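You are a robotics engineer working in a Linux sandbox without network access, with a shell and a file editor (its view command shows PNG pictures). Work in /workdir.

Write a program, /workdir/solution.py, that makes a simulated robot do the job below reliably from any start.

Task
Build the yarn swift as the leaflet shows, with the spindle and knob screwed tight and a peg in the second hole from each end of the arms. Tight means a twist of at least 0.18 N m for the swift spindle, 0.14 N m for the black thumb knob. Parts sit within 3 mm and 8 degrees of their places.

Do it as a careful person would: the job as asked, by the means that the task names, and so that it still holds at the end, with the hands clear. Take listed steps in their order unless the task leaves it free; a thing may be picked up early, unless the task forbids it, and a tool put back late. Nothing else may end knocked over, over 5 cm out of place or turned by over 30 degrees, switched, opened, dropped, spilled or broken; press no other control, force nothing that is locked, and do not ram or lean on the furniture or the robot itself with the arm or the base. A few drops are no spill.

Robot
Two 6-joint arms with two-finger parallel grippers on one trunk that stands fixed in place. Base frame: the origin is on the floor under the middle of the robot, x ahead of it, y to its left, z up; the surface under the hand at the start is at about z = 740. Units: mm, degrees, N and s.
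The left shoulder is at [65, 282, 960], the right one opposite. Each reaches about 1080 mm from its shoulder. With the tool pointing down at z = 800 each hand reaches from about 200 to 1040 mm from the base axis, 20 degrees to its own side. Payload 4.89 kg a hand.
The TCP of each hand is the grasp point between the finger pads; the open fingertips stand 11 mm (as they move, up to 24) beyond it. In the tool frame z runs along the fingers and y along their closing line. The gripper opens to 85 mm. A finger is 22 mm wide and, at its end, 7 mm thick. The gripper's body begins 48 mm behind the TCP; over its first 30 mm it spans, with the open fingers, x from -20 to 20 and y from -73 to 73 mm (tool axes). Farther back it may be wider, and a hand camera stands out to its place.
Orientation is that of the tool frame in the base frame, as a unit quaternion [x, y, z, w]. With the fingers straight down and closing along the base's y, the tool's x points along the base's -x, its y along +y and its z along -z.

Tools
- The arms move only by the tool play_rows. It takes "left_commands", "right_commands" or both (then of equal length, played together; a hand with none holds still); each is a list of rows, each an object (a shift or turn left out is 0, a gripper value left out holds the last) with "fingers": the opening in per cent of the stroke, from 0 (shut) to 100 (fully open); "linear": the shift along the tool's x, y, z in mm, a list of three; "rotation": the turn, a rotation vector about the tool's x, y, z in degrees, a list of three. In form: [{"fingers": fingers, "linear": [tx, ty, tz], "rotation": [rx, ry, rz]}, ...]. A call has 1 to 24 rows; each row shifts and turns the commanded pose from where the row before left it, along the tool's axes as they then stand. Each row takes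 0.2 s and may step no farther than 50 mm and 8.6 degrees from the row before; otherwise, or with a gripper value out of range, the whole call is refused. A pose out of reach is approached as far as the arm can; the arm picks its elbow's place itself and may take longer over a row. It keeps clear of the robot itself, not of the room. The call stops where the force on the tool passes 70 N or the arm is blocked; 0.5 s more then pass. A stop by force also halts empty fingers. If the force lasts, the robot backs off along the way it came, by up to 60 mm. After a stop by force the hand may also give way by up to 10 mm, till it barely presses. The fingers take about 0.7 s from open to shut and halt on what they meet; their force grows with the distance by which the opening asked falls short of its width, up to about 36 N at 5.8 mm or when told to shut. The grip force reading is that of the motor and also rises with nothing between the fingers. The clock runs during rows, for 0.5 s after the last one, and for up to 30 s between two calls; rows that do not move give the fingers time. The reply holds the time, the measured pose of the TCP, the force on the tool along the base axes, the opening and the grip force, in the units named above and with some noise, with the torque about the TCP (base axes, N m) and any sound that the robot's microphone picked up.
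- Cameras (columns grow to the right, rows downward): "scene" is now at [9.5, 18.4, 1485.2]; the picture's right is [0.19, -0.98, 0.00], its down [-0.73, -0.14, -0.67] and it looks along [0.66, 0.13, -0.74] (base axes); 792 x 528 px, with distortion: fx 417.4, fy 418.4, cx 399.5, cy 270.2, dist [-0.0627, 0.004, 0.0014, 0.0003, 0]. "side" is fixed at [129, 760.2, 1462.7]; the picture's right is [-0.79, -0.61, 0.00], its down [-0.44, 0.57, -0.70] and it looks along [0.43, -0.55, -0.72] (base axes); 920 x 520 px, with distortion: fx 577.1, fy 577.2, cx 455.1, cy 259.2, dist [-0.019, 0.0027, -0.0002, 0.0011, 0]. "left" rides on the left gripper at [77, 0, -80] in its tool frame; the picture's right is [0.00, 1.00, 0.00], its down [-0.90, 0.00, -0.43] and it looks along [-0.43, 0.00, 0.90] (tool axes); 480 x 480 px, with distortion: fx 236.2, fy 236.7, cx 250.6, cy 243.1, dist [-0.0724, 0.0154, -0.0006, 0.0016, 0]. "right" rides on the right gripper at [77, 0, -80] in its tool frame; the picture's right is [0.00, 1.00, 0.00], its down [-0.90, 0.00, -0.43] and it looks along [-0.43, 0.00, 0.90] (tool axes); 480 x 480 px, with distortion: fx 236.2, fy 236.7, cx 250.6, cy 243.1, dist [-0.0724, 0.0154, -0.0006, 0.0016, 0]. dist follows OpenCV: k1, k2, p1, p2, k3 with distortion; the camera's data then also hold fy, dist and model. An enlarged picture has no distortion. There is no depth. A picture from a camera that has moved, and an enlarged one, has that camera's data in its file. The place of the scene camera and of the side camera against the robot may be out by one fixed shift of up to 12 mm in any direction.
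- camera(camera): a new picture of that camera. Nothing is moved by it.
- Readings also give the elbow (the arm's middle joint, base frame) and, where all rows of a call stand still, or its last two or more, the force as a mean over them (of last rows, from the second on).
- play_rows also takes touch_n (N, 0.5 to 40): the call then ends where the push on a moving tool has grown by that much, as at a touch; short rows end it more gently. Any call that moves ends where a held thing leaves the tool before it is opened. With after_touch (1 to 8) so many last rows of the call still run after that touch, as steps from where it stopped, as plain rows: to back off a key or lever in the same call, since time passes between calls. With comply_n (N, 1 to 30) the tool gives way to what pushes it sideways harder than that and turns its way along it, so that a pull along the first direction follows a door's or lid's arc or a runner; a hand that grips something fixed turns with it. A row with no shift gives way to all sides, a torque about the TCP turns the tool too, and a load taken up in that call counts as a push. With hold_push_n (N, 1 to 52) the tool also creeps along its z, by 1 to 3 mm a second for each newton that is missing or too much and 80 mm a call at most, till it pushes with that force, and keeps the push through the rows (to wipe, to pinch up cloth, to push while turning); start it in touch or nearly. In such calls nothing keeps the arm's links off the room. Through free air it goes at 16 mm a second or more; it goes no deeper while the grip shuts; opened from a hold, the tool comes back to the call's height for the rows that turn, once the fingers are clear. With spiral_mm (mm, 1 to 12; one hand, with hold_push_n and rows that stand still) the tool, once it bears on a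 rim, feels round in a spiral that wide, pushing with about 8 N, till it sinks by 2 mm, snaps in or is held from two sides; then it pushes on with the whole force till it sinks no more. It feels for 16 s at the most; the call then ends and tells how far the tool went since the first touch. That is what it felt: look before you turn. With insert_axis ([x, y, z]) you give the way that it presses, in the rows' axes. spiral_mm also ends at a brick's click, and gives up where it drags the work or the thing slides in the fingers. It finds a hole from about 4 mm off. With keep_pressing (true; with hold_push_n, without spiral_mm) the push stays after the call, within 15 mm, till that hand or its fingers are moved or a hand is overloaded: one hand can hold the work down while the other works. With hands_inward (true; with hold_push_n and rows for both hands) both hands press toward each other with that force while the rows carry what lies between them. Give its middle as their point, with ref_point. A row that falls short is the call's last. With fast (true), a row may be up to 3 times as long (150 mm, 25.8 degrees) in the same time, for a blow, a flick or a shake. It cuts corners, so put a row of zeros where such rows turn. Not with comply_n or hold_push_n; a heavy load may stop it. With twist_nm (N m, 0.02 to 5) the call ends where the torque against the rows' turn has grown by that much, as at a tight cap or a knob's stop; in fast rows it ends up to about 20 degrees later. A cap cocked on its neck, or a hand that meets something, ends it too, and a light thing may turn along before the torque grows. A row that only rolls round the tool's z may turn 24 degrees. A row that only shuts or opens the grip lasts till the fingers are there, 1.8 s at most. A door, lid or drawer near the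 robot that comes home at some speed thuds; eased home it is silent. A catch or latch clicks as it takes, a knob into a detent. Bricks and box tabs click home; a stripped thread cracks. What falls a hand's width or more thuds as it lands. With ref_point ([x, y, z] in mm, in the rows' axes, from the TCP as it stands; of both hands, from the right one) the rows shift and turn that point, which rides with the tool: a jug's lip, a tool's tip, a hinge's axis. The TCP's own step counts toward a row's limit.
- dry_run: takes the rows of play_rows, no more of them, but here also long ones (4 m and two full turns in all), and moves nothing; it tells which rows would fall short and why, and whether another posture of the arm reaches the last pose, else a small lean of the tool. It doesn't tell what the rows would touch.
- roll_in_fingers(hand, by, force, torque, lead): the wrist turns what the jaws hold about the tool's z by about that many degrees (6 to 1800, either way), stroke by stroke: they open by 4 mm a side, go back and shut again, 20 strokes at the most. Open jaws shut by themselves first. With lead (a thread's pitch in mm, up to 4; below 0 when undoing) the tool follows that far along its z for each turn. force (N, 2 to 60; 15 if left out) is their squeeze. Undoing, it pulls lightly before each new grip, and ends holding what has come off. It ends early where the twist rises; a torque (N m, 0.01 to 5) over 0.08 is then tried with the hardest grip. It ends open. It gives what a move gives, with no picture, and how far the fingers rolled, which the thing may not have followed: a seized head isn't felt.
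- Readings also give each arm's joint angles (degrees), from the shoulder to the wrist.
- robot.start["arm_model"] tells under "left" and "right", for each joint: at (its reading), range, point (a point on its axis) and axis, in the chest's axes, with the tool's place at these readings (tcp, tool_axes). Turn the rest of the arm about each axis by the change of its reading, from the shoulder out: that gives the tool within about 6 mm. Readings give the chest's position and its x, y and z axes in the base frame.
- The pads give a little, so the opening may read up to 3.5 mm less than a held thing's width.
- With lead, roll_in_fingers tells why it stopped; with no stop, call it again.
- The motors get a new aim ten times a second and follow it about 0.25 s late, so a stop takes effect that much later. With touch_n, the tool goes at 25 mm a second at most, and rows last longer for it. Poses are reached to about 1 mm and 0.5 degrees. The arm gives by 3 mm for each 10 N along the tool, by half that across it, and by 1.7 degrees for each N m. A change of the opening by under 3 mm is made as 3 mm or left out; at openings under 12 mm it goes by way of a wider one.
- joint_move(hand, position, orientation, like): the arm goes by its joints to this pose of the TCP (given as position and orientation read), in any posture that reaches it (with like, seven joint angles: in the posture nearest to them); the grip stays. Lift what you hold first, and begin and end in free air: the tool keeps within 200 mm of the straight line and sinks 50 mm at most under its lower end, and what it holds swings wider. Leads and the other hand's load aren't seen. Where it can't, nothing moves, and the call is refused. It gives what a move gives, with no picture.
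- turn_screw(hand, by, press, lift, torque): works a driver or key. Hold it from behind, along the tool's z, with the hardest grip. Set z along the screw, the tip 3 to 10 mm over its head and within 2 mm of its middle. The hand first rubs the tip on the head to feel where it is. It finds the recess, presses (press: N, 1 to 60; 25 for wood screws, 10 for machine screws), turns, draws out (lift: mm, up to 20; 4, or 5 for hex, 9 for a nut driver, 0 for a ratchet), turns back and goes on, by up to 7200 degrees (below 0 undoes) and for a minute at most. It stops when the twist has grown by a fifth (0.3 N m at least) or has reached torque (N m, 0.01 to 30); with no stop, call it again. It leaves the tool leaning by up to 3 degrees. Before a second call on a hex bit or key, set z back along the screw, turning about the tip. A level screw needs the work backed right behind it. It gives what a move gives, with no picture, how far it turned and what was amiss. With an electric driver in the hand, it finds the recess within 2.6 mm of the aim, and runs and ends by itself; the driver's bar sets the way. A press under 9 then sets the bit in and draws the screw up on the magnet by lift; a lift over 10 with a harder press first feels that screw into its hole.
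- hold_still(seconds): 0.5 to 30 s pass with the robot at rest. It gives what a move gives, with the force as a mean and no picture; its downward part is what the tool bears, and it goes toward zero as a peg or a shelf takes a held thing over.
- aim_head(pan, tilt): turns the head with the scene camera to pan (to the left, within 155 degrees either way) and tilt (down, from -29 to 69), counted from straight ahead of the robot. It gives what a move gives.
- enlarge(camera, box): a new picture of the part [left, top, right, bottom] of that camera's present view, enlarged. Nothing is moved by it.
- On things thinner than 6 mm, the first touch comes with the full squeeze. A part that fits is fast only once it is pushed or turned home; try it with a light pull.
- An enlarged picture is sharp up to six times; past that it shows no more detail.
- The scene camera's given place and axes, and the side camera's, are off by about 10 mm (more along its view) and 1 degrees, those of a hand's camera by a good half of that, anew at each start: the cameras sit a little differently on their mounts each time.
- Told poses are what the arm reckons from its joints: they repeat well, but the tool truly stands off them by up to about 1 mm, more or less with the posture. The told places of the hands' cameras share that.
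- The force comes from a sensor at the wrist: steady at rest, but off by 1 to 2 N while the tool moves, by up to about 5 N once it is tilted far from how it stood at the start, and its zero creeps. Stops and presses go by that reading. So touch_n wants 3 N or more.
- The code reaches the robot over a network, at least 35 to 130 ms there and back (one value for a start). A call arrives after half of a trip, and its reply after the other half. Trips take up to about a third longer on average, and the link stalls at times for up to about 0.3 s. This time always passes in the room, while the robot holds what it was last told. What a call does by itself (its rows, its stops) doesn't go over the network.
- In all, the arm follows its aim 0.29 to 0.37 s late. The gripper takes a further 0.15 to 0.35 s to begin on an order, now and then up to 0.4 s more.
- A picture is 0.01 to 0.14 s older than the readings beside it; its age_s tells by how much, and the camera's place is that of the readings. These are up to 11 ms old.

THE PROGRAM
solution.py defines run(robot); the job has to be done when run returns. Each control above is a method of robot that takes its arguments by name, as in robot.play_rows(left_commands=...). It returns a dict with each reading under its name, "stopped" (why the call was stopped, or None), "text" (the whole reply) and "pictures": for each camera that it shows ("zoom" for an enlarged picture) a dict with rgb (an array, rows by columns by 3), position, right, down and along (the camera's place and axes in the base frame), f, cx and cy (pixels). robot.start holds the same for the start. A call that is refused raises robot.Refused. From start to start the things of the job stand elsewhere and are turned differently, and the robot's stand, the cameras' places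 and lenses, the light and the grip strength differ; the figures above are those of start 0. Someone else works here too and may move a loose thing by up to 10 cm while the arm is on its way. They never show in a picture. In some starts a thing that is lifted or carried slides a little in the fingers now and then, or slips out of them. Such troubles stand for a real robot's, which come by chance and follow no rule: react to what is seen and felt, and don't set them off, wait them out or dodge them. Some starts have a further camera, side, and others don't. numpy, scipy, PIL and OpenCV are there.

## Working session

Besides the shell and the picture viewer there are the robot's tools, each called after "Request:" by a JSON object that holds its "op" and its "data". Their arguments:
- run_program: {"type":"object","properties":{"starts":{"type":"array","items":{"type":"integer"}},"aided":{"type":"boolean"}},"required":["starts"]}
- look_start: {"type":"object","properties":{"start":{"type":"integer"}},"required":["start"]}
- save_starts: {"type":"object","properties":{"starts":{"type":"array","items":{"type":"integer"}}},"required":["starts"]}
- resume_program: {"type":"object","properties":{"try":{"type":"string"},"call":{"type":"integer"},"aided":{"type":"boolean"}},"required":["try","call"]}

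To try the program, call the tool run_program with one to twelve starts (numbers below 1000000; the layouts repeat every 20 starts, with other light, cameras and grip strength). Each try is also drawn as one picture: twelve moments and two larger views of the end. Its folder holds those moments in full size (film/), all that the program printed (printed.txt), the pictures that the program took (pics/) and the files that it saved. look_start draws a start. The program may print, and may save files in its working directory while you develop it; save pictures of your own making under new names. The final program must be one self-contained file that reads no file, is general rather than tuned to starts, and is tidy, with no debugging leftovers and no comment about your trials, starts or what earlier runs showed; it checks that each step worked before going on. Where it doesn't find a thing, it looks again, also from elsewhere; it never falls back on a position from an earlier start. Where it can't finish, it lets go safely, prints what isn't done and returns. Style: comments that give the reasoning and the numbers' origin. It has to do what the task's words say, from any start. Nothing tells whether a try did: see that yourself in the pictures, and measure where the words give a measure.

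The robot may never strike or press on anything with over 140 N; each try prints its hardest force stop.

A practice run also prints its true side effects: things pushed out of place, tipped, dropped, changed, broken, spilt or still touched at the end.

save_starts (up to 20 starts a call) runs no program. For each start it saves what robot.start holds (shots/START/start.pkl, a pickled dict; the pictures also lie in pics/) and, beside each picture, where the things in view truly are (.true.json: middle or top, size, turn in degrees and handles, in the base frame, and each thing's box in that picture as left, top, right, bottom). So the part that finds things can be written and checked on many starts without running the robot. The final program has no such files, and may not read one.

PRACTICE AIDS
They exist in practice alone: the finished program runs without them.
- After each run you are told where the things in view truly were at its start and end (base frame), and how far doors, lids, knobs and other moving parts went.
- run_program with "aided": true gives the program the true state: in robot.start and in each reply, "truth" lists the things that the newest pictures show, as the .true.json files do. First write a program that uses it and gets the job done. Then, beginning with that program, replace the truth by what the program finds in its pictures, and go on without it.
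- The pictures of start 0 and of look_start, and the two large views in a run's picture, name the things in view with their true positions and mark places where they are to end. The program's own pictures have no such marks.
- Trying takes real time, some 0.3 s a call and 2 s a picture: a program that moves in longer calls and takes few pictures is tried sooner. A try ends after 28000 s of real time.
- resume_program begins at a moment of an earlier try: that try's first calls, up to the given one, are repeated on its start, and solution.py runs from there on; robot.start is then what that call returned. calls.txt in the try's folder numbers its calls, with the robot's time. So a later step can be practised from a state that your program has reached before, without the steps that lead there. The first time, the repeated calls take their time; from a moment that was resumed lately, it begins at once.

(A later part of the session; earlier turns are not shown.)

```bash
cd /workdir && wc -l src/* && cat build.sh && cat src/a_head.py src/b_parts.py src/c_vision.py
```

```text
   88 src/a_head.py
  120 src/b_parts.py
  239 src/c_vision.py
  151 src/d_hand.py
  271 src/e_bench.py
  377 src/f_job.py
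   59 src/z_debug.py
 1305 total
cd /workdir/src; cat a_head.py b_parts.py c_vision.py d_hand.py e_bench.py f_job.py > ../solution.py
[ "$1" = clean ] || cat z_debug.py >> ../solution.py
python3 -m py_compile ../solution.py && wc -l ../solution.py
"""Builds the yarn swift in the leaflet's order.

Units are mm, degrees and newtons, in the robot's base frame.  The left hand
handles the four bars and the right hand the small parts.  Every part is found
by its colour, measured by laying its outline over the edges in pictures of the
hand cameras, measured again in the fingers, set down under a touch guard and
then looked for in its seat.
"""
from collections import namedtuple

import cv2
import numpy as np
from scipy.optimize import least_squares
from scipy.spatial.transform import Rotation

TABLE = 740.0  # height of the table, from the robot's description
X, Y, Z = np.eye(3)
RANDOM = np.random.default_rng(0)


class Trouble(Exception):
    """A step went wrong in a way that a new attempt may put right."""


class GiveUp(Exception):
    """The job cannot be finished."""


# ------------------------------------------------------------------ geometry

def turn(vector):
    """Rotation matrix (or a stack of them) for a rotation vector in degrees."""
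    return Rotation.from_rotvec(vector, degrees=True).as_matrix()


def turn_of(matrix):
    return Rotation.from_matrix(matrix).as_rotvec(degrees=True)


def unit(vector):
    return vector / (np.linalg.norm(vector, axis=-1, keepdims=True) + 1e-9)


def heading(vector):
    return float(np.degrees(np.arctan2(vector[1], vector[0])))


def wrap(angle, period=360.0):
    return (angle + period / 2) % period - period / 2


def tilt_of(axis):
    """Angle between an axis and the vertical."""
    return float(np.degrees(np.arccos(np.clip(axis[2], -1, 1))))


def at_height(point, z):
    return np.array([point[0], point[1], z], float)


class Pose(namedtuple("Pose", "p R")):
    """A place and a set of axes; `a @ b` is pose b taken in the frame of a."""

    def __matmul__(self, other):
        return Pose(self.p + self.R @ other.p, self.R @ other.R)

    def inverse(self):
        return Pose(-self.R.T @ self.p, self.R.T)

    def shifted(self, shift):
        return Pose(self.p + shift, self.R)

    def points(self, local):
        return self.p + np.asarray(local, float) @ self.R.T

    @property
    def yaw(self):
        return heading(self.R[:, 0])


def upright(point, yaw=0.0):
    return Pose(np.array(point, float), turn(Z * yaw))


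def downward(yaw=0.0, pitch=0.0):
    """Tool axes, fingers down.  At yaw 0 the camera is on the robot's side."""
    return turn(Z * yaw) @ np.diag([-1.0, 1.0, -1.0]) @ turn(Y * pitch)


# --------------------------------------------------------------------- parts
# A part's origin is the middle of its underside; z is up and a bar lies along
# x.  Sizes were measured on the kit's parts.  An outline is a list of points
# with their tangents, one row of six numbers each.

def arc(centre, radius, count, span=360.0, u=X, v=Y):
    angle = np.radians(((np.arange(count) + 0.5) / count - 0.5) * span)[:, None]
    return np.hstack([centre + radius * (np.cos(angle) * u + np.sin(angle) * v),
                      np.cos(angle) * v - np.sin(angle) * u])


def line(start, end, count):
    start, end = np.array(start, float), np.array(end, float)
    share = ((np.arange(count) + 0.5) / count)[:, None]
    return np.hstack([start + share * (end - start), np.tile(unit(end - start), (count, 1))])


class Bar:
    """A foot or an arm, with a half-lap notch in its top or its underside."""
    round = False

    def __init__(self, name, colour, length, width, height, holes, notch_up):
        self.name, self.colour, self.holes, self.notch_up = name, colour, holes, notch_up
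        self.length, self.width, self.height = length, width, height

    def outline(self, eye):
        end, side, top = self.length / 2, self.width / 2, self.height
        notch = side + 0.5
        edges = []
        for s in (1, -1):
            # The edges have a 1.5 mm chamfer; a side that faces the camera
            # shows its lower edge as well.
            levels = [(side, top - 1.4)] + [(side, 1.0)] * int(s * eye[1] > side + 20)
            for y, z in levels:
                edges += [line([k * (notch + 2), s * y, z], [k * (end - 8), s * y, z], 16) for k in (1, -1)]
            edges.append(line([s * end, 8 - side, top - 1], [s * end, side - 8, top - 1], 6))
            if self.notch_up:
                edges += [line([s * notch, 3 - side, top], [s * notch, side - 3, top], 6),
                          line([3 - notch, s * side, top / 2], [notch - 3, s * side, top / 2], 4)]
        for x, radius in self.holes:
            z = (top / 2 if self.notch_up and x == 0 else top) - (1.0 if radius > 3.55 else 0.0)
            edges.append(arc([x, 0, z], radius, 24 if x == 0 else 12))
        return np.vstack(edges)

    def patches(self):
        """Points that show the part's colour, and points that must not."""
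        end, top = self.length / 2, self.height
        along = np.linspace(10 - end, end - 10, 14)
        inside = [[x, s * (self.width / 2 - 6), top] for x in along for s in (1, -1)]
        outside = [[s * (end + gap), y, top] for s in (1, -1) for gap in (8, 16) for y in (-6, 6)]
        outside += [[x, s * (self.width / 2 + 8), top] for x in along[1::4] for s in (1, -1)]
        return np.array(inside), np.array(outside)

    def body(self):
        """Points that fill the part's top, for clearance checks."""
        return np.array([[x, y, self.height] for x in np.linspace(-0.5, 0.5, 61) * self.length
                         for y in np.linspace(-0.5, 0.5, 5) * self.width])


class Round:
    """A turned part.  Its outline is drawn with x pointing toward the camera.

    rims are whole circles (radius, z), skirts are circles whose near half
    shows, walls are flanks (radius, z, radius, z), ball is (radius, z), and
    face is the (radius, z) of the coloured top that the search looks for.
    """
    round = True

    def __init__(self, name, colour, width, height, rims=(), skirts=(), walls=(), ball=None, face=None):
        self.name, self.colour, self.width, self.height = name, colour, width, height
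        self.rims, self.skirts, self.walls, self.ball = rims, skirts, walls, ball
        self.face = face or (width / 2, height)
        self.length = max(width, height)

    def outline(self, eye):
        edges = [arc(Z * z, r, int(12 + 2 * r)) for r, z in self.rims]
        edges += [arc(Z * z, r, 14, span=150) for r, z in self.skirts]
        for r0, z0, r1, z1 in self.walls:
            edges += [line([0, s * r0, z0], [0, s * r1, z1], int(2 + (z1 - z0) / 4)) for s in (1, -1)]
        if self.ball:
            r, z = self.ball
            sight = unit(np.array([np.hypot(*eye[:2]), 0, eye[2] - z]))
            edges.append(arc(Z * z, r, 36, span=260, u=np.cross(sight, Y)))
        return np.vstack(edges)

    def patches(self):
        if self.ball:
            heights = np.linspace(35, self.ball[1], 8)
            return (np.array([[0, s, z] for z in heights for s in (-3, 3)]),
                    np.array([[0, s, z] for z in heights for s in (-14, 14)]))
        r, z = self.face
        return arc(Z * z, max(r - 4, 8.5), 12)[:, :3], arc(Z * z, r + 5, 12, span=240, u=-X)[:, :3]

    def body(self):
        r, z = self.ball or self.face
        tip = arc(Z * self.height, 4, 6)[:, :3]
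        return np.vstack([arc(Z * z, r, 20)[:, :3], tip])


PEG_HOLES = [(s * x, 5.0) for x in (95, 128, 161) for s in (1, -1)]
SECOND_HOLE = 128.0  # from the middle of an arm: the second hole from its end

NOTCHED_FOOT = Bar("notched foot", "pale", 280, 40, 24, [(0, 3.55)], notch_up=True)
CROSS_FOOT = Bar("cross foot", "dark", 280, 40, 24, [(0, 3.6)], notch_up=False)
PALE_ARM = Bar("pale arm", "pale", 360, 34, 18, [(0, 4.4)] + PEG_HOLES, notch_up=True)
DARK_ARM = Bar("dark arm", "dark", 360, 34, 18, [(0, 4.4)] + PEG_HOLES, notch_up=False)
SPACER = Round("spacer", "pale", 34, 22, [(17, 20.8), (4.4, 20.8)], [(17, 0.3)], [(17, 2, 17, 20)])
RING = Round("nylon ring", "white", 42, 9, [(21, 7.8), (4.4, 7.8)], [(21, 0.3)])
WASHER = Round("brass washer", "brass", 24, 9, [(12, 8.1), (11.2, 9), (4.4, 8.1), (5.2, 9)], [(11.9, 0.5)])
KNOB = Round("thumb knob", "black", 30, 20, [(14, 19.4)], [(14.9, 1)], [(15, 2, 15, 17)])
SPINDLE = Round("spindle", "white", 26, 108, [(12.6, 37.5), (3, 108.3)], [(12.8, 22.5)],
                [(4, 45, 4, 106), (13, 23, 13, 37)], face=(13, 38))
PEG = Round("peg", "pale", 18, 106, walls=[(8, 26, 8, 42), (8, 42, 6.8, 80)], ball=(9, 97))
# In the fingers a peg's middle is hidden, but its shoulder and tenon show.
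HELD_PEG = Round("peg", "pale", 18, 106, skirts=[(8, 17.3), (4.5, 2.4)],
                 walls=[(8, 19, 8, 42), (4.5, 3, 4.5, 9)], ball=(9, 97))
# The tapped hole in the notch alone: the mark that the cameras are calibrated on.
FOOT_HOLE = Round("foot hole", None, 7, 12, [(3.55, 12)])


# -------------------------------------------------------------------- vision

# Ranges of log brightness, log red/blue and log green excess, each counted
# from the green table in the same picture, which cancels exposure and cast.
COLOURS = {
    "table": ((-1.0, -0.16, -0.045), (0.5, 0.16, 0.06)),
    "pale": ((-0.6, 0.26, -0.10), (0.6, 0.80, 0.02)),
    "dark": ((-1.4, 0.14, -0.22), (-0.1, 0.85, -0.11)),
    "white": ((0.02, -0.12, -0.16), (0.9, 0.16, -0.06)),
    "brass": ((-1.0, 0.55, 0.02), (0.7, 2.00, 0.60)),
    "black": ((-1.7, -0.12, -0.17), (-0.55, 0.12, -0.06)),
}
FINGER_ROW = 290  # below this row of a whole picture the hand's own fingers show


class View:
    """A picture, with its camera's place corrected for the mounting error."""

    def __init__(self, picture, mount):
        self.rgb = np.asarray(picture["rgb"], np.float32)
        self.told = Pose(np.array(picture["position"], float),
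                         np.column_stack([picture[k] for k in ("right", "down", "along")]))
        self.focal = np.array([picture["f"], picture.get("fy", picture["f"])], np.float32)
        self.centre = np.array([picture["cx"], picture["cy"]], np.float32)
        self.dist = [float(k) for k in picture.get("dist", [0.0] * 5)]
        self.fields, self.masks = {}, {}
        self.correct(mount)

    def correct(self, mount):
        self.camera = self.told @ Pose(mount[:3], turn(mount[3:]))

    def pixels(self, q):
        """Pixels of points given in the camera's own axes (OpenCV lens model)."""
        k1, k2, p1, p2 = self.dist[:4]
        depth = np.maximum(q[..., 2], 1.0)
        a, b = q[..., 0] / depth, q[..., 1] / depth
        r = np.minimum(a * a + b * b, 4.0)
        k = 1 + r * (k1 + k2 * r)
        return (self.centre[0] + self.focal[0] * (a * k + 2 * p1 * a * b + p2 * (r + 2 * a * a)),
                self.centre[1] + self.focal[1] * (b * k + 2 * p2 * a * b + p1 * (r + 2 * b * b)))

    def project(self, points):
        return self.pixels((points - self.camera.p) @ self.camera.R)

    def place(self, local, places, axes):
        """Pixels of a part's points for a whole stack of trial poses."""
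        axes = (self.camera.R.T @ axes).astype(np.float32)
        places = ((places - self.camera.p) @ self.camera.R).astype(np.float32)
        return self.pixels(places[:, None] + local.astype(np.float32) @ axes.transpose(0, 2, 1))

    def edges(self, blur):
        """Edge direction as (cos, sin) of twice the gradient's angle.

        Dividing by the strongest gradient nearby makes faint and bold edges
        count alike and peak on the edge itself; the floor, a multiple of the
        median, keeps the grain of the picture from counting as an edge.
        """
        blur = max(0.7, round(blur * 4) / 4)
        if blur not in self.fields:
            image = cv2.GaussianBlur(np.sqrt(self.rgb), (0, 0), blur)
            # Dark wood differs from the grey board in hue more than in brightness.
            image -= 0.75 * image.mean(2, keepdims=True)
            gx, gy = (cv2.Sobel(image, cv2.CV_32F, *order) for order in ((1, 0), (0, 1)))
            xx, xy, yy = ((a * b).sum(2) for a, b in ((gx, gx), (gx, gy), (gy, gy)))
            reach = 2 * int(1.5 * blur + 0.5) + 1
            scale = cv2.dilate(xx + yy, np.ones((reach, reach))) + 4 * np.median(xx + yy) + 1e-3
            self.fields[blur] = np.dstack([xx - yy, 2 * xy]) / scale[..., None]
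        return self.fields[blur]

    def mask(self, colour):
        """1 where a whole picture shows that colour within the table's outline."""
        if not self.masks:
            red, green, blue = cv2.split(np.log(cv2.GaussianBlur(self.rgb, (0, 0), 0.9) + 8))
            tone = np.dstack([green, red - blue, green - (red + blue) / 2])
            greenish = (tone[..., 2] > 0.07) & (red < green + 0.03) & (green > 4.2)
            if greenish.any():
                tone -= np.median(tone[greenish], axis=0)
            found = {name: cv2.inRange(tone, *limits) // 255 for name, limits in COLOURS.items()}
            table = cv2.morphologyEx(found["table"], cv2.MORPH_OPEN, np.ones((9, 9)))
            within = np.zeros_like(table)
            if table.any():
                cv2.fillConvexPoly(within, cv2.convexHull(cv2.findNonZero(table)), 1)
            within[FINGER_ROW:] = 0
            self.masks = {name: (m * within).astype(np.float32) for name, m in found.items()}
        return self.masks[colour]


def look_up(image, pixels):
    """Bilinear values of an image at 2-D arrays of pixels; 0 outside it."""
    u, v = (np.asarray(c, np.float32) for c in pixels)
    step = 30000  # remap takes no more rows than 32767
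    return np.concatenate([cv2.remap(image, u[i:i + step], v[i:i + step], cv2.INTER_LINEAR)
                           for i in range(0, len(u), step)])


def facing(view, places, axes):
    """The same poses, each spun about its z so that x points at the camera."""
    up = axes[:, :, 2]
    side = unit(np.cross(up, view.camera.p - places + 1e-3 * X))
    return np.stack([np.cross(side, up), side, up], axis=2)


def edge_match(part, view, pose, places, axes, blurs):
    """For each trial pose and outline point, how well a picture edge runs there.

    blurs are in mm on the part.  Also tells which points lie in the picture.
    """
    outline = part.outline(pose.inverse().points(view.camera.p))
    if part.round:
        axes = facing(view, places, axes)
    u, v = view.place(outline[:, :3], places, axes)
    du, dv = view.place(outline[:, :3] + outline[:, 3:], places, axes)
    du, dv = du - u, dv - v
    per_mm = view.focal[0] / np.linalg.norm(pose.points(Z * part.height / 2) - view.camera.p)
    field = sum(look_up(view.edges(b * per_mm), (u, v)) for b in blurs) / len(blurs)
    match = (field[..., 0] * (dv * dv - du * du) - field[..., 1] * 2 * du * dv) / (du * du + dv * dv + 1e-6)
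    rows, columns = view.rgb.shape[:2]
    return np.maximum(match, 0), (u > 0) & (u < columns - 1) & (v > 0) & (v < rows - 1)


def colour_match(part, view, places, axes):
    """Share of the part that has its colour, less that of its surroundings."""
    if part.round:
        axes = facing(view, places, axes)
    inside, outside = (look_up(view.mask(part.colour), view.place(local, places, axes)).mean(1)
                       for local in part.patches())
    return inside - 0.7 * outside if part.colour != "black" else 0.5 + 0.5 * inside - 0.15 * outside


def evolve(score, trials, keep, rounds):
    """Differential evolution from the best of many trials; best first."""
    values = score(trials)
    order = np.argsort(-values)[:keep]
    trials, values = trials[order], values[order]
    for _ in range(rounds):
        leaders = trials[RANDOM.integers(keep // 6, size=keep)]
        a, b = trials[RANDOM.integers(keep, size=(2, keep))]
        bred = trials + 0.6 * (leaders - trials) + RANDOM.uniform(0.3, 0.9, (keep, 1)) * (a - b)
        new = score(bred)
        trials, values = np.where((new > values)[:, None], bred, trials), np.maximum(new, values)
        order = np.argsort(-values)
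        trials, values = trials[order], values[order]
    return trials


def fit(part, views, guess, spread, frame=None, effort=2500):
    """The pose near `guess` whose outline best lies on the pictures' edges.

    spread gives the range of three shifts and three turns along the axes of
    `frame` (the top of the part, if left out); zero holds one fixed.  Returns
    the pose and its quality: the mean match, from 0 to 1, in the worst view.
    """
    frame = frame or Pose(guess.points(Z * part.height), guess.R)
    spread = np.array(spread, float)

    def poses(trials):
        moves = trials * spread
        turns = turn(moves[:, 3:] @ frame.R.T)
        return frame.p + moves[:, :3] @ frame.R.T + turns @ (guess.p - frame.p), turns @ guess.R

    def scorer(blurs):
        def score(trials):
            places, axes = poses(trials)
            match = sum(edge_match(part, v, guess, places, axes, blurs)[0].mean(1) for v in views)
            # A weak pull toward the guess settles what the views leave open.
            beyond = np.maximum(np.abs(trials) - 1, 0).sum(1)
            return match / len(views) - 0.02 * (trials ** 2).sum(1) - beyond
        return score

    free = spread > 0
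    # Wide edges first, to find the right basin; then sharp ones, for precision.
    trials = evolve(scorer((1.5, 0.6)), RANDOM.uniform(-1, 1, (effort, 6)) * free, 96, 20)
    trials = trials[:30].repeat(10, 0) + RANDOM.normal(0, 0.05, (300, 6)) * free
    places, axes = poses(evolve(scorer((0.6, 0.3)), trials, 60, 25)[:1])
    pose = Pose(places[0], axes[0])
    matches = [edge_match(part, v, pose, places, axes, (0.6,)) for v in views]
    return pose, min(float(m[seen].sum() / max(seen.sum(), 0.4 * seen.size)) for m, seen in matches)


def candidates(part, view, base, count):
    """Likely poses of a part standing at height `base`, from a grid search."""
    step = 2.0 if part.round else 4.0
    x, y = np.meshgrid(np.arange(-480, 480, step), np.arange(-480, 480, step))
    places = np.column_stack([x.ravel(), y.ravel(), np.zeros(x.size)]) + at_height(view.camera.p, base)
    # Only places with the colour near the middle of the part are worth a test.
    middle = part.patches()[0].mean(0)
    near = cv2.dilate(view.mask(part.colour), np.ones((7, 7)))
    places = places[look_up(near, view.project((places + middle)[:, None]))[:, 0] > 0.5]
    if not len(places):
        return []
    yaws = np.array([0.0]) if part.round else np.arange(-90, 90, 3.0)
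    stacks = [np.tile(turn(Z * yaw), (len(places), 1, 1)) for yaw in yaws]
    scores = np.array([colour_match(part, view, places, axes) for axes in stacks])
    best, yaw = scores.max(0), yaws[scores.argmax(0)]
    if part.round:  # shadows blur a small part's colour, but not its rim
        typical = upright(at_height(view.camera.p, base) + X * 100)
        best *= 2 * edge_match(part, view, typical, places, stacks[0], (1.5,))[0].mean(1)
    found = []
    while len(found) < count and best.max() > 0.25:
        k = best.argmax()
        found.append(upright(places[k], yaw[k]))
        best[np.linalg.norm(places - places[k], axis=1) < 30] = 0
    return found


def spot(part, view, base, count=4):
    """Candidates for a part in one whole picture as (merit, pose), best first."""
    spread = (8, 6, 6, 0, 3, 3) if not part.round else (4, 4, 0, 0, 0, 0) if part.height > 50 else (4, 4, 4, 15, 15, 0)
    found = []
    for guess in candidates(part, view, base, count):
        pose, quality = fit(part, [view], guess, spread, effort=600)
        found.append((quality * float(colour_match(part, view, pose.p[None], pose.R[None])[0]), pose))
    return sorted(found, key=lambda pair: -pair[0])


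def solve_mount(views, marks):
    """The camera's mounting error from sightings of one fixed point.

    marks are that point's pixels in the views.  The priors are the errors
    that the robot's description gives: about 6 mm and 0.6 degrees.  Returns
    the mount, the point and each view's leftover error in mm.
    """
    def misses(values):
        result = []
        for view, mark in zip(views, marks):
            view.correct(values[:6])
            scale = np.linalg.norm(values[6:] - view.camera.p) / view.focal[0]
            result.append((np.array(view.project(values[6:])) - mark) * scale)
        return np.array(result)

    def residuals(values):
        return np.r_[misses(values).ravel() / 0.2, values[:3] / 6, values[3:6] / 0.6,
                     (values[8] - TABLE - FOOT_HOLE.height) / 1.0]

    start = np.r_[np.zeros(6), at_height(views[0].told.p, TABLE)]
    values = least_squares(residuals, least_squares(residuals, start).x, loss="soft_l1").x
    return values[:6], values[6:], np.linalg.norm(misses(values), axis=1)
```

```bash
cd /workdir && cat src/d_hand.py src/e_bench.py
```

```text
# --------------------------------------------------------------------- hands

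STROKE = 85.0  # full opening of the fingers


def reach(opening):
    """How far the fingertips stand beyond the TCP; they swing on 57 mm links."""
    return 24.1 - 57.15 + np.sqrt(57.15 ** 2 - (opening / 2 - 6) ** 2)


def hand_boxes(opening):
    """The gripper as boxes (x from, x to, |y| up to, z up to) in the tool frame."""
    half, tip = opening / 2, reach(opening)
    return [(-11, 11, half + 7, tip),        # pads, and what they close on
            (-11, 11, half + 13, tip - 7),   # their carriers
            (-15, 15, half + 34, tip - 42),  # knuckles
            (-20, 20, 73, -45),              # body
            (-54, 98, 22, -76),              # cable block and camera
            (-36, 36, 40, -95)]              # flange


def clearance(tool, boxes, points):
    """Least distance of any point from the boxes; below 0 where they overlap."""
    x, y, z = tool.inverse().points(points).T
    return min(np.max([x0 - x, x - x1, np.abs(y) - y1, z - z1], axis=0).min() for x0, x1, y1, z1 in boxes)


def yaw_of(tool):
    return heading(-tool.R[:, 0])


def backed(tool, distance):
    return tool.shifted(-tool.R[:, 2] * distance)


def between(start, end, step, swing=8.0):
    """Poses along the straight way from start to end.

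    The yaw runs through 0 and never through 180, where the wrist's last joint
    has its limit.  8 degrees a row stays under the 8.6 that a row may turn.
    """
    yaws = yaw_of(start), yaw_of(end)
    leans = [turn(-Z * yaw) @ pose.R for yaw, pose in zip(yaws, (start, end))]
    change = turn_of(leans[0].T @ leans[1])
    count = int(np.ceil(max(np.linalg.norm(end.p - start.p) / step,
                            (np.linalg.norm(change) + abs(yaws[1] - yaws[0])) / swing, 1)))
    return [Pose(start.p + (end.p - start.p) * k,
                 turn(Z * (yaws[0] + (yaws[1] - yaws[0]) * k)) @ leans[0] @ turn(change * k))
            for k in np.linspace(0, 1, count + 1)]


def rows_along(poses):
    steps = [a.inverse() @ b for a, b in zip(poses, poses[1:])]
    return [{"linear": step.p.tolist(), "rotation": turn_of(step.R).tolist()} for step in steps]


class Hand:
    """One arm with its gripper and camera."""

    def __init__(self, robot, side):
        self.robot, self.side = robot, side
        self.outward = 1 if side == "left" else -1
        self.mount = np.zeros(6)
        self.part = self.held = None  # what it holds, and that part's pose in the tool frame
        self.read(robot.hold_still(seconds=0.5))
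        self.lens = self.view()
        self.eye = self.pose.inverse() @ self.lens.told

    def read(self, reply):
        self.pose = Pose(np.array(reply[self.side + "_position"], float),
                         Rotation.from_quat(reply[self.side + "_orientation"]).as_matrix())
        self.width = float(reply[self.side + "_width"])
        self.force = np.array(reply[self.side + "_contact_force"], float)
        self.torque = np.array(reply[self.side + "_torque"], float)

    def play(self, rows, **options):
        """Plays rows; tells whether the touch or twist that was asked for ended them."""
        for k in range(0, len(rows), 24):
            reply = self.robot.play_rows(**{self.side + "_commands": rows[k:k + 24]}, **options)
            self.read(reply)
            why = reply["stopped"]
            if self.part and (self.width < 3 or why and "left the tool" in why):
                name, self.part = self.part.name, None
                raise Trouble(f"the {name} slipped out of the fingers")
            if why and ("touch_n" in options or "twist_nm" in options):
                return True
            if why:
                raise Trouble(f"the {self.side} arm {why}")
        return False

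    def go(self, target, step=None, **options):
        step = step or (30.0 if self.part else 45.0)
        return self.play(rows_along(between(self.pose, target, step)), **options)

    def settle(self, target):
        """Goes to a pose, and corrects for the millimetre that a move lands off."""
        for _ in range(3):
            self.go(target, 10.0)
            if np.linalg.norm(self.pose.p - target.p) < 0.6:
                return
        if np.linalg.norm(self.pose.p - target.p) > 2.5:
            raise Trouble(f"the {self.side} arm cannot reach its pose")

    def swing(self, centre, angle, sink=0.0, **options):
        """Turns about the vertical through `centre`, sinking meanwhile."""
        shares = np.linspace(0, 1, int(np.ceil(abs(angle) / 8)) + 1)
        local = self.pose.shifted(-centre)
        poses = [upright(centre - Z * sink * k, angle * k) @ local for k in shares]
        return rows_along(poses)

    def roll(self, yaw):
        """Rows that roll a downward tool to that yaw; such rows may turn 24 degrees."""
        angle = yaw_of(self.pose) - yaw
        count = int(np.ceil(abs(angle) / 23)) or 1
        return [{"rotation": [0, 0, angle / count]}] * count

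    def open(self, opening=STROKE):
        self.part = None
        self.play([{"fingers": min(100.0, 100 * opening / STROKE)}])

    def shut(self):
        self.play([{"fingers": 0}])

    def view(self, at=None, size=None):
        """A whole picture, or an enlarged one about `size` mm wide round a point."""
        if at is None:
            return View(self.robot.camera(camera=self.side)["pictures"][self.side], self.mount)
        q = (self.pose @ self.eye @ Pose(self.mount[:3], turn(self.mount[3:]))).inverse().points(at)
        side = self.lens.rgb.shape[0]
        # Past six times, an enlargement shows nothing more.
        half = np.clip(self.lens.focal[0] * size / max(q[2], 1.0), side / 6, side - 2) / 2
        u, v = np.clip(self.lens.pixels(q), half, side - half)
        box = [int(u - half), int(v - half), int(u + half), int(v + half)]
        return View(self.robot.enlarge(camera=self.side, box=box)["pictures"]["zoom"], self.mount)

    def view_of(self, part, pose):
        """A picture that suits the part: whole for a bar, enlarged otherwise."""
        if not part.round:
            return self.view()
        return self.view(pose.points(Z * part.height * 0.6), 60 + 0.5 * part.length)

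    def boxes(self):
        """The gripper's boxes, and one round what it holds."""
        boxes = hand_boxes(self.width)
        if self.part:
            top = self.part.body()
            x, y, z = self.held.points(np.vstack([top, top * [1, 1, 0]])).T
            boxes.append((x.min(), x.max(), np.abs(y).max(), z.max()))
        return boxes


# ------------------------------------------------------- finding and picking

BARS = (NOTCHED_FOOT, CROSS_FOOT, PALE_ARM, DARK_ARM)
SMALL = (SPINDLE, PEG, SPACER, RING, WASHER, KNOB)
BOARD = 6.0    # thickness of the parts boards
SOCKET = 7.0   # height at which spindle and pegs stand in their sockets
GOOD = 0.33    # least quality of a true fit; clutter reaches about 0.25

# Width at the place gripped, and heights of the fingertips above the part's
# underside, the best first.  Flat parts are taken nearly to the ground, since
# they may slide; spindle and pegs so that their tops stay clear of the palm.
GRIPS = {NOTCHED_FOOT: (40, (4, 11)), CROSS_FOOT: (40, (4, 11)),
         PALE_ARM: (34, (2.5, 7, 10)), DARK_ARM: (34, (2.5, 7, 10)),
         SPACER: (34, (6,)), RING: (42, (1.5,)), WASHER: (24, (1.5,)), KNOB: (30, (4,)),
         SPINDLE: (8, (50,)), PEG: (15.5, (46,))}
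# A bar is held just beside its notch (half a notch 20.5, half a finger 11 and
# 4.5 to spare), which leaves its middle hole in plain view of the camera.
BESIDE_NOTCH = 36.0


class Bench:
    """Knows where the things on the table are, and fetches them."""

    def __init__(self, robot):
        self.robot = robot
        self.left, self.right = Hand(robot, "left"), Hand(robot, "right")
        self.loose = {part: [] for part in BARS + SMALL}  # last seen poses
        self.built = {}    # parts in the swift
        self.pegs = {}     # pegs in the swift, by hole
        self.sockets = []  # places of the black sockets, which resemble the knob

    def hand_for(self, part):
        return self.right if part.round else self.left

    # ---- moving about

    def obstacles(self, but=None):
        things = [(part, pose) for part, poses in self.loose.items() for pose in poses]
        things += list(self.built.items()) + [(PEG, pose) for pose in self.pegs.values()]
        points = [pose.points(part.body()) for part, pose in things
                  if not (but and part is but[0] and np.linalg.norm(pose.p - but[1].p) < 25)]
        return np.vstack(points + [[[0.0, 0.0, 0.0]]])

    def travel(self, hand, target):
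        """Up, across and down, no higher than it takes to clear all by 12 mm."""
        points, boxes = self.obstacles(), hand.boxes()
        z = max(hand.pose.p[2], target.p[2])
        for _ in range(30):
            start, end = (Pose(at_height(pose.p, z), pose.R) for pose in (hand.pose, target))
            if all(clearance(pose, boxes, points) > 12 for pose in between(start, end, 15.0)):
                break
            z += 10
        direct = between(hand.pose, target, 15.0)
        if not all(clearance(pose, boxes, points) > 12 for pose in direct):
            if z > hand.pose.p[2] + 1:
                hand.go(start)
            if z > target.p[2] + 1:
                hand.go(end)
        hand.go(target)

    def hover(self, hand, target):
        """Travels to a pose for looking, raised as far as needed to be clear."""
        points, boxes = self.obstacles(), hand.boxes()
        while clearance(target, boxes, points) < 14:
            target = target.shifted(Z * 5)
        self.travel(hand, target)

    def park(self, hand):
        """Out to its own side, above everything, and out of the other's way."""
        self.travel(hand, Pose(np.array([450.0, hand.outward * 480, TABLE + 270]), downward()))

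    # ---- finding

    def survey(self, hand, place):
        """Looks down from `place` and notes the loose parts that this hand deals with."""
        hand.open()
        self.hover(hand, Pose(np.array(place, float), downward()))
        view, seen = hand.view(), {}
        for part in SMALL if hand is self.right else BARS:
            if part in self.built:
                continue
            tall = part.height > 50
            found = spot(part, view, TABLE + (SOCKET if tall else BOARD / 2), 8 if part in (PEG, KNOB) else 4)
            # True parts reach a merit of 0.3 to 0.8.
            poses = [pose for merit, pose in found if merit > 0.27 and not self.mistaken(part, pose)]
            if poses:
                self.loose[part] = poses[:4 - len(self.pegs) if part is PEG else 1]
            if tall:
                self.sockets += [pose.p for pose in self.loose[part]]
            seen[part] = poses
        return view, seen

    def mistaken(self, part, pose):
        """Whether a sighting is really a socket or a part of the swift."""
        if part is KNOB and any(np.linalg.norm((pose.p - p)[:2]) < 25 for p in self.sockets):
            return True
        return any(other.colour == part.colour and other.round <= part.round
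                   and np.linalg.norm((known.points(other.body()) - pose.p)[:, :2], axis=1).min() < 12
                   for other, known in self.built.items())

    def lookouts(self, hand):
        """Places to look from: over the parts last seen, then all over the table.

        The camera sees from 20 degrees behind the vertical to 37 ahead, so the
        hand stands short of the farthest part.
        """
        parts = SMALL if hand is self.right else BARS
        known = np.array([pose.p for part in parts for pose in self.loose[part]])
        if len(known):
            far, middle = known[:, 0].max(), (known.min(0) + known.max(0)) / 2
            if hand is self.right:
                yield min(far - 105, middle[0] + 40), middle[1], TABLE + 330
            else:
                yield middle[0], middle[1], TABLE + 400
        for x, y, z in ((600, 250, 440), (520, 450, 340), (720, 400, 340), (720, 100, 340),
                        (520, 100, 340), (600, -100, 400)):
            yield x, hand.outward * y, TABLE + z

    def stereo(self, hand, part, guess):
        """Two pictures from either side of a part, 130 mm apart."""
        yaw = 0.0 if part.round else wrap(guess.yaw, 180)
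        top = guess.points(Z * part.height)
        sides = [top + turn(Z * yaw) @ [30, side, 70 if part.height > 50 else 120] for side in (65, -65)]
        views = []
        for place in sorted(sides, key=lambda p: np.linalg.norm(p - hand.pose.p)):
            self.hover(hand, Pose(place, downward(yaw)))
            views.append(hand.view_of(part, guess))
        return views

    def inspect(self, hand, part, guess):
        """The pose of a loose part from close by, or None if it is not there."""
        views = self.stereo(hand, part, guess)
        guess = upright(guess.p, guess.yaw)
        if part.height > 50:
            pose, quality = fit(part, views, guess, (10, 10, 3, 0, 0, 0))
        else:  # it may lean over a board's edge: a disc by up to 25 degrees
            spread = (12, 12, 8, 30, 30, 0) if part.round else (10, 10, 9, 15, 5, 4)
            pose, quality = fit(part, views, guess, spread, effort=5000)
        if quality < GOOD:
            return None
        # The way it must be resting tells its height better than the pictures do.
        tilt, height = tilt_of(pose.R[:, 2]), pose.p[2] - TABLE
        if part.height > 50:
            return upright(at_height(pose.p, TABLE + SOCKET))
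        if tilt < (8 if part.round else 2) and height < BOARD + 3:
            top = pose.points(Z * part.height)
            return upright(at_height(top, TABLE + (BOARD if height > BOARD / 2 else 0)), pose.yaw)
        return pose

    def find(self, part):
        hand = self.hand_for(part)
        for place in self.lookouts(hand):
            for guess in self.survey(hand, place)[1][part][:3]:
                pose = self.inspect(hand, part, guess)
                if pose:
                    others = [p for p in self.loose[part] if part is PEG and np.linalg.norm(p.p - pose.p) > 25]
                    self.loose[part] = [pose] + others
                    return pose
        raise GiveUp(f"the {part.name} is nowhere to be seen")

    def calibrate(self, hand, foot):
        """Finds the camera's mounting error from six views of the foot's hole.

        Turning the hand separates a shift of the camera from the hole's place;
        pitching it and changing the distance separate a turn from a shift.
        """
        hole = foot.points(Z * FOOT_HOLE.height)
        hand.open()
        self.hover(hand, Pose(hole + [50, 0, 230], downward()))
        foot, quality = fit(NOTCHED_FOOT, [hand.view()], foot, (30, 30, 0, 0, 0, 6), effort=6000)
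        if quality < GOOD:
            raise Trouble("the notched foot is not where it was")
        hole, views, marks = foot.points(Z * FOOT_HOLE.height), [], []
        for yaw, pitch, offset in ((0, 0, (50, 0, 230)), (0, 20, (100, 70, 150)), (0, -20, (-40, -70, 150)),
                                   (-50, 0, (40, 0, 140)), (55, 0, (10, 0, 140)), (110, 0, (60, 0, 140))):
            yaw *= -hand.outward
            self.hover(hand, Pose(hole + turn(Z * yaw) @ offset, downward(yaw, pitch)))
            view = hand.view(hole, 90)
            mark, _ = fit(FOOT_HOLE, [view], upright(hole - Z * FOOT_HOLE.height), (24, 24, 0, 0, 0, 0), effort=5000)
            along = Pose(mark.points(Z * FOOT_HOLE.height), view.camera.R)
            mark, quality = fit(FOOT_HOLE, [view], mark, (2, 2, 12, 0, 0, 0), along, effort=300)
            if quality < 0.55:
                raise Trouble("the foot's hole was not seen")
            views.append(view)
            marks.append(np.array(view.project(mark.points(Z * FOOT_HOLE.height))))
            hand.mount, hole, misses = solve_mount(views, marks)
        # A foot that lay still leaves 0.1 to 0.6 mm.
        if misses.max() > 1.2:
            hand.mount = np.zeros(6)
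            raise Trouble("the foot moved while the camera was calibrated")
        return upright(at_height(hole, TABLE), foot.yaw)

    # ---- picking

    def grasps(self, part, pose):
        """Ways to take a part, as (cost, tool pose in the part's frame, opening)."""
        width, levels = GRIPS[part]
        if part.round:
            ways = [(abs(pitch) / 6, Z * 0, yaw, pitch) for yaw in range(-180, 180, 10) for pitch in (0, 10, -10, 20, -20)]
            margins = (8, 5) if part.height < 50 else (9,)
        else:
            ways = [(0.0, turn(Z * yaw) @ X * BESIDE_NOTCH, yaw, 0) for yaw in (0, 180)]
            margins = (6, 4, 2.5)
        for cost, place, yaw, pitch in ways:
            for level in levels:
                # Pitched fingers dip one corner, so they are held that much higher.
                tips = Pose(place + Z * (level + 11 * np.sin(np.radians(abs(pitch)))), downward(yaw, pitch))
                grasp = backed(tips, reach(width))
                tool = pose @ grasp
                corners = (pose @ tips).points([[x, y * (width / 2 + 12), 0] for x in (-11, 11) for y in (-1, 1)])
                if abs(yaw_of(tool)) > 125 or corners[:, 2].min() < TABLE + 0.7:
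                    continue
                for margin in margins:
                    yield (cost + abs(yaw_of(tool)) / 60 + (level - levels[0]) / 3 + (margins[0] - margin) / 3,
                           grasp, width + 2 * margin)

    def plan_grasp(self, part, pose):
        """The plainest grasp with room round the hand; 8 mm is room enough."""
        points = self.obstacles(but=(part, pose))
        points = points[(np.linalg.norm(points - pose.p, axis=1) < 220) | (points[:, 2] == 0)]
        enough = 8.0 if part.round else 3.0
        options = [(min(clearance(pose @ grasp, hand_boxes(opening), points), enough) * 1.5 - cost, grasp, opening)
                   for cost, grasp, opening in self.grasps(part, pose)]
        if not options:
            raise Trouble(f"the {part.name} lies so that it cannot be taken")
        return max(options, key=lambda option: option[0])[1:]

    def pick(self, part, pose):
        hand = self.hand_for(part)
        grasp, opening = self.plan_grasp(part, pose)
        # The hand first stops with its fingertips 14 mm over the part ...
        approach = part.height + 14 - grasp.points(Z * reach(opening))[2]
        hand.open(opening)
        self.travel(hand, backed(pose @ grasp, approach))
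        # ... and looks once more, in case the part has been moved meanwhile.
        spread = (5, 5, 0, 0, 0, 0 if part.round else 2)
        pose, quality = fit(part, [hand.view_of(part, pose)], pose, spread, effort=800)
        if quality < GOOD:
            raise Trouble(f"the {part.name} is no longer where it was seen")
        tool = pose @ grasp
        hand.settle(backed(tool, approach))
        if hand.go(backed(tool, 6), 5.0, touch_n=6) or hand.go(tool, 1.5, touch_n=6):
            if np.linalg.norm(hand.pose.p - tool.p) > 4:
                hand.go(backed(tool, approach))
                raise Trouble(f"the fingers met something beside the {part.name}")
        hand.shut()
        if abs(hand.width - GRIPS[part][0]) > 3:
            hand.open(opening)
            hand.go(backed(tool, approach))
            raise Trouble(f"the fingers missed the {part.name}")
        hand.part, hand.held = part, hand.pose.inverse() @ pose
        self.loose[part] = [p for p in self.loose[part] if np.linalg.norm(p.p - pose.p) > 25]
        hand.go(hand.pose.shifted(Z * 40), 10.0)
        return pose

    def measure_grip(self, hand):
        """Measures how the part sits in the fingers; it can slide and pivot on the pads."""
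        part = hand.part
        guess = hand.pose @ hand.held
        if part is PEG:
            model, view = HELD_PEG, hand.view(guess.points(Z * 62), 115)
        else:
            model, view = part, hand.view_of(part, guess)
        pads = backed(hand.pose, 8 - reach(hand.width))
        spread = (2.5 if part.height > 50 else 5, 2, 7, 2, 9, 0 if part.round else 1.5)
        pose, quality = fit(model, [view], guess, spread, pads, effort=5000)
        if quality < 0.25:
            raise Trouble(f"the {part.name} does not sit in the fingers as it should")
        hand.held = hand.pose.inverse() @ pose
```

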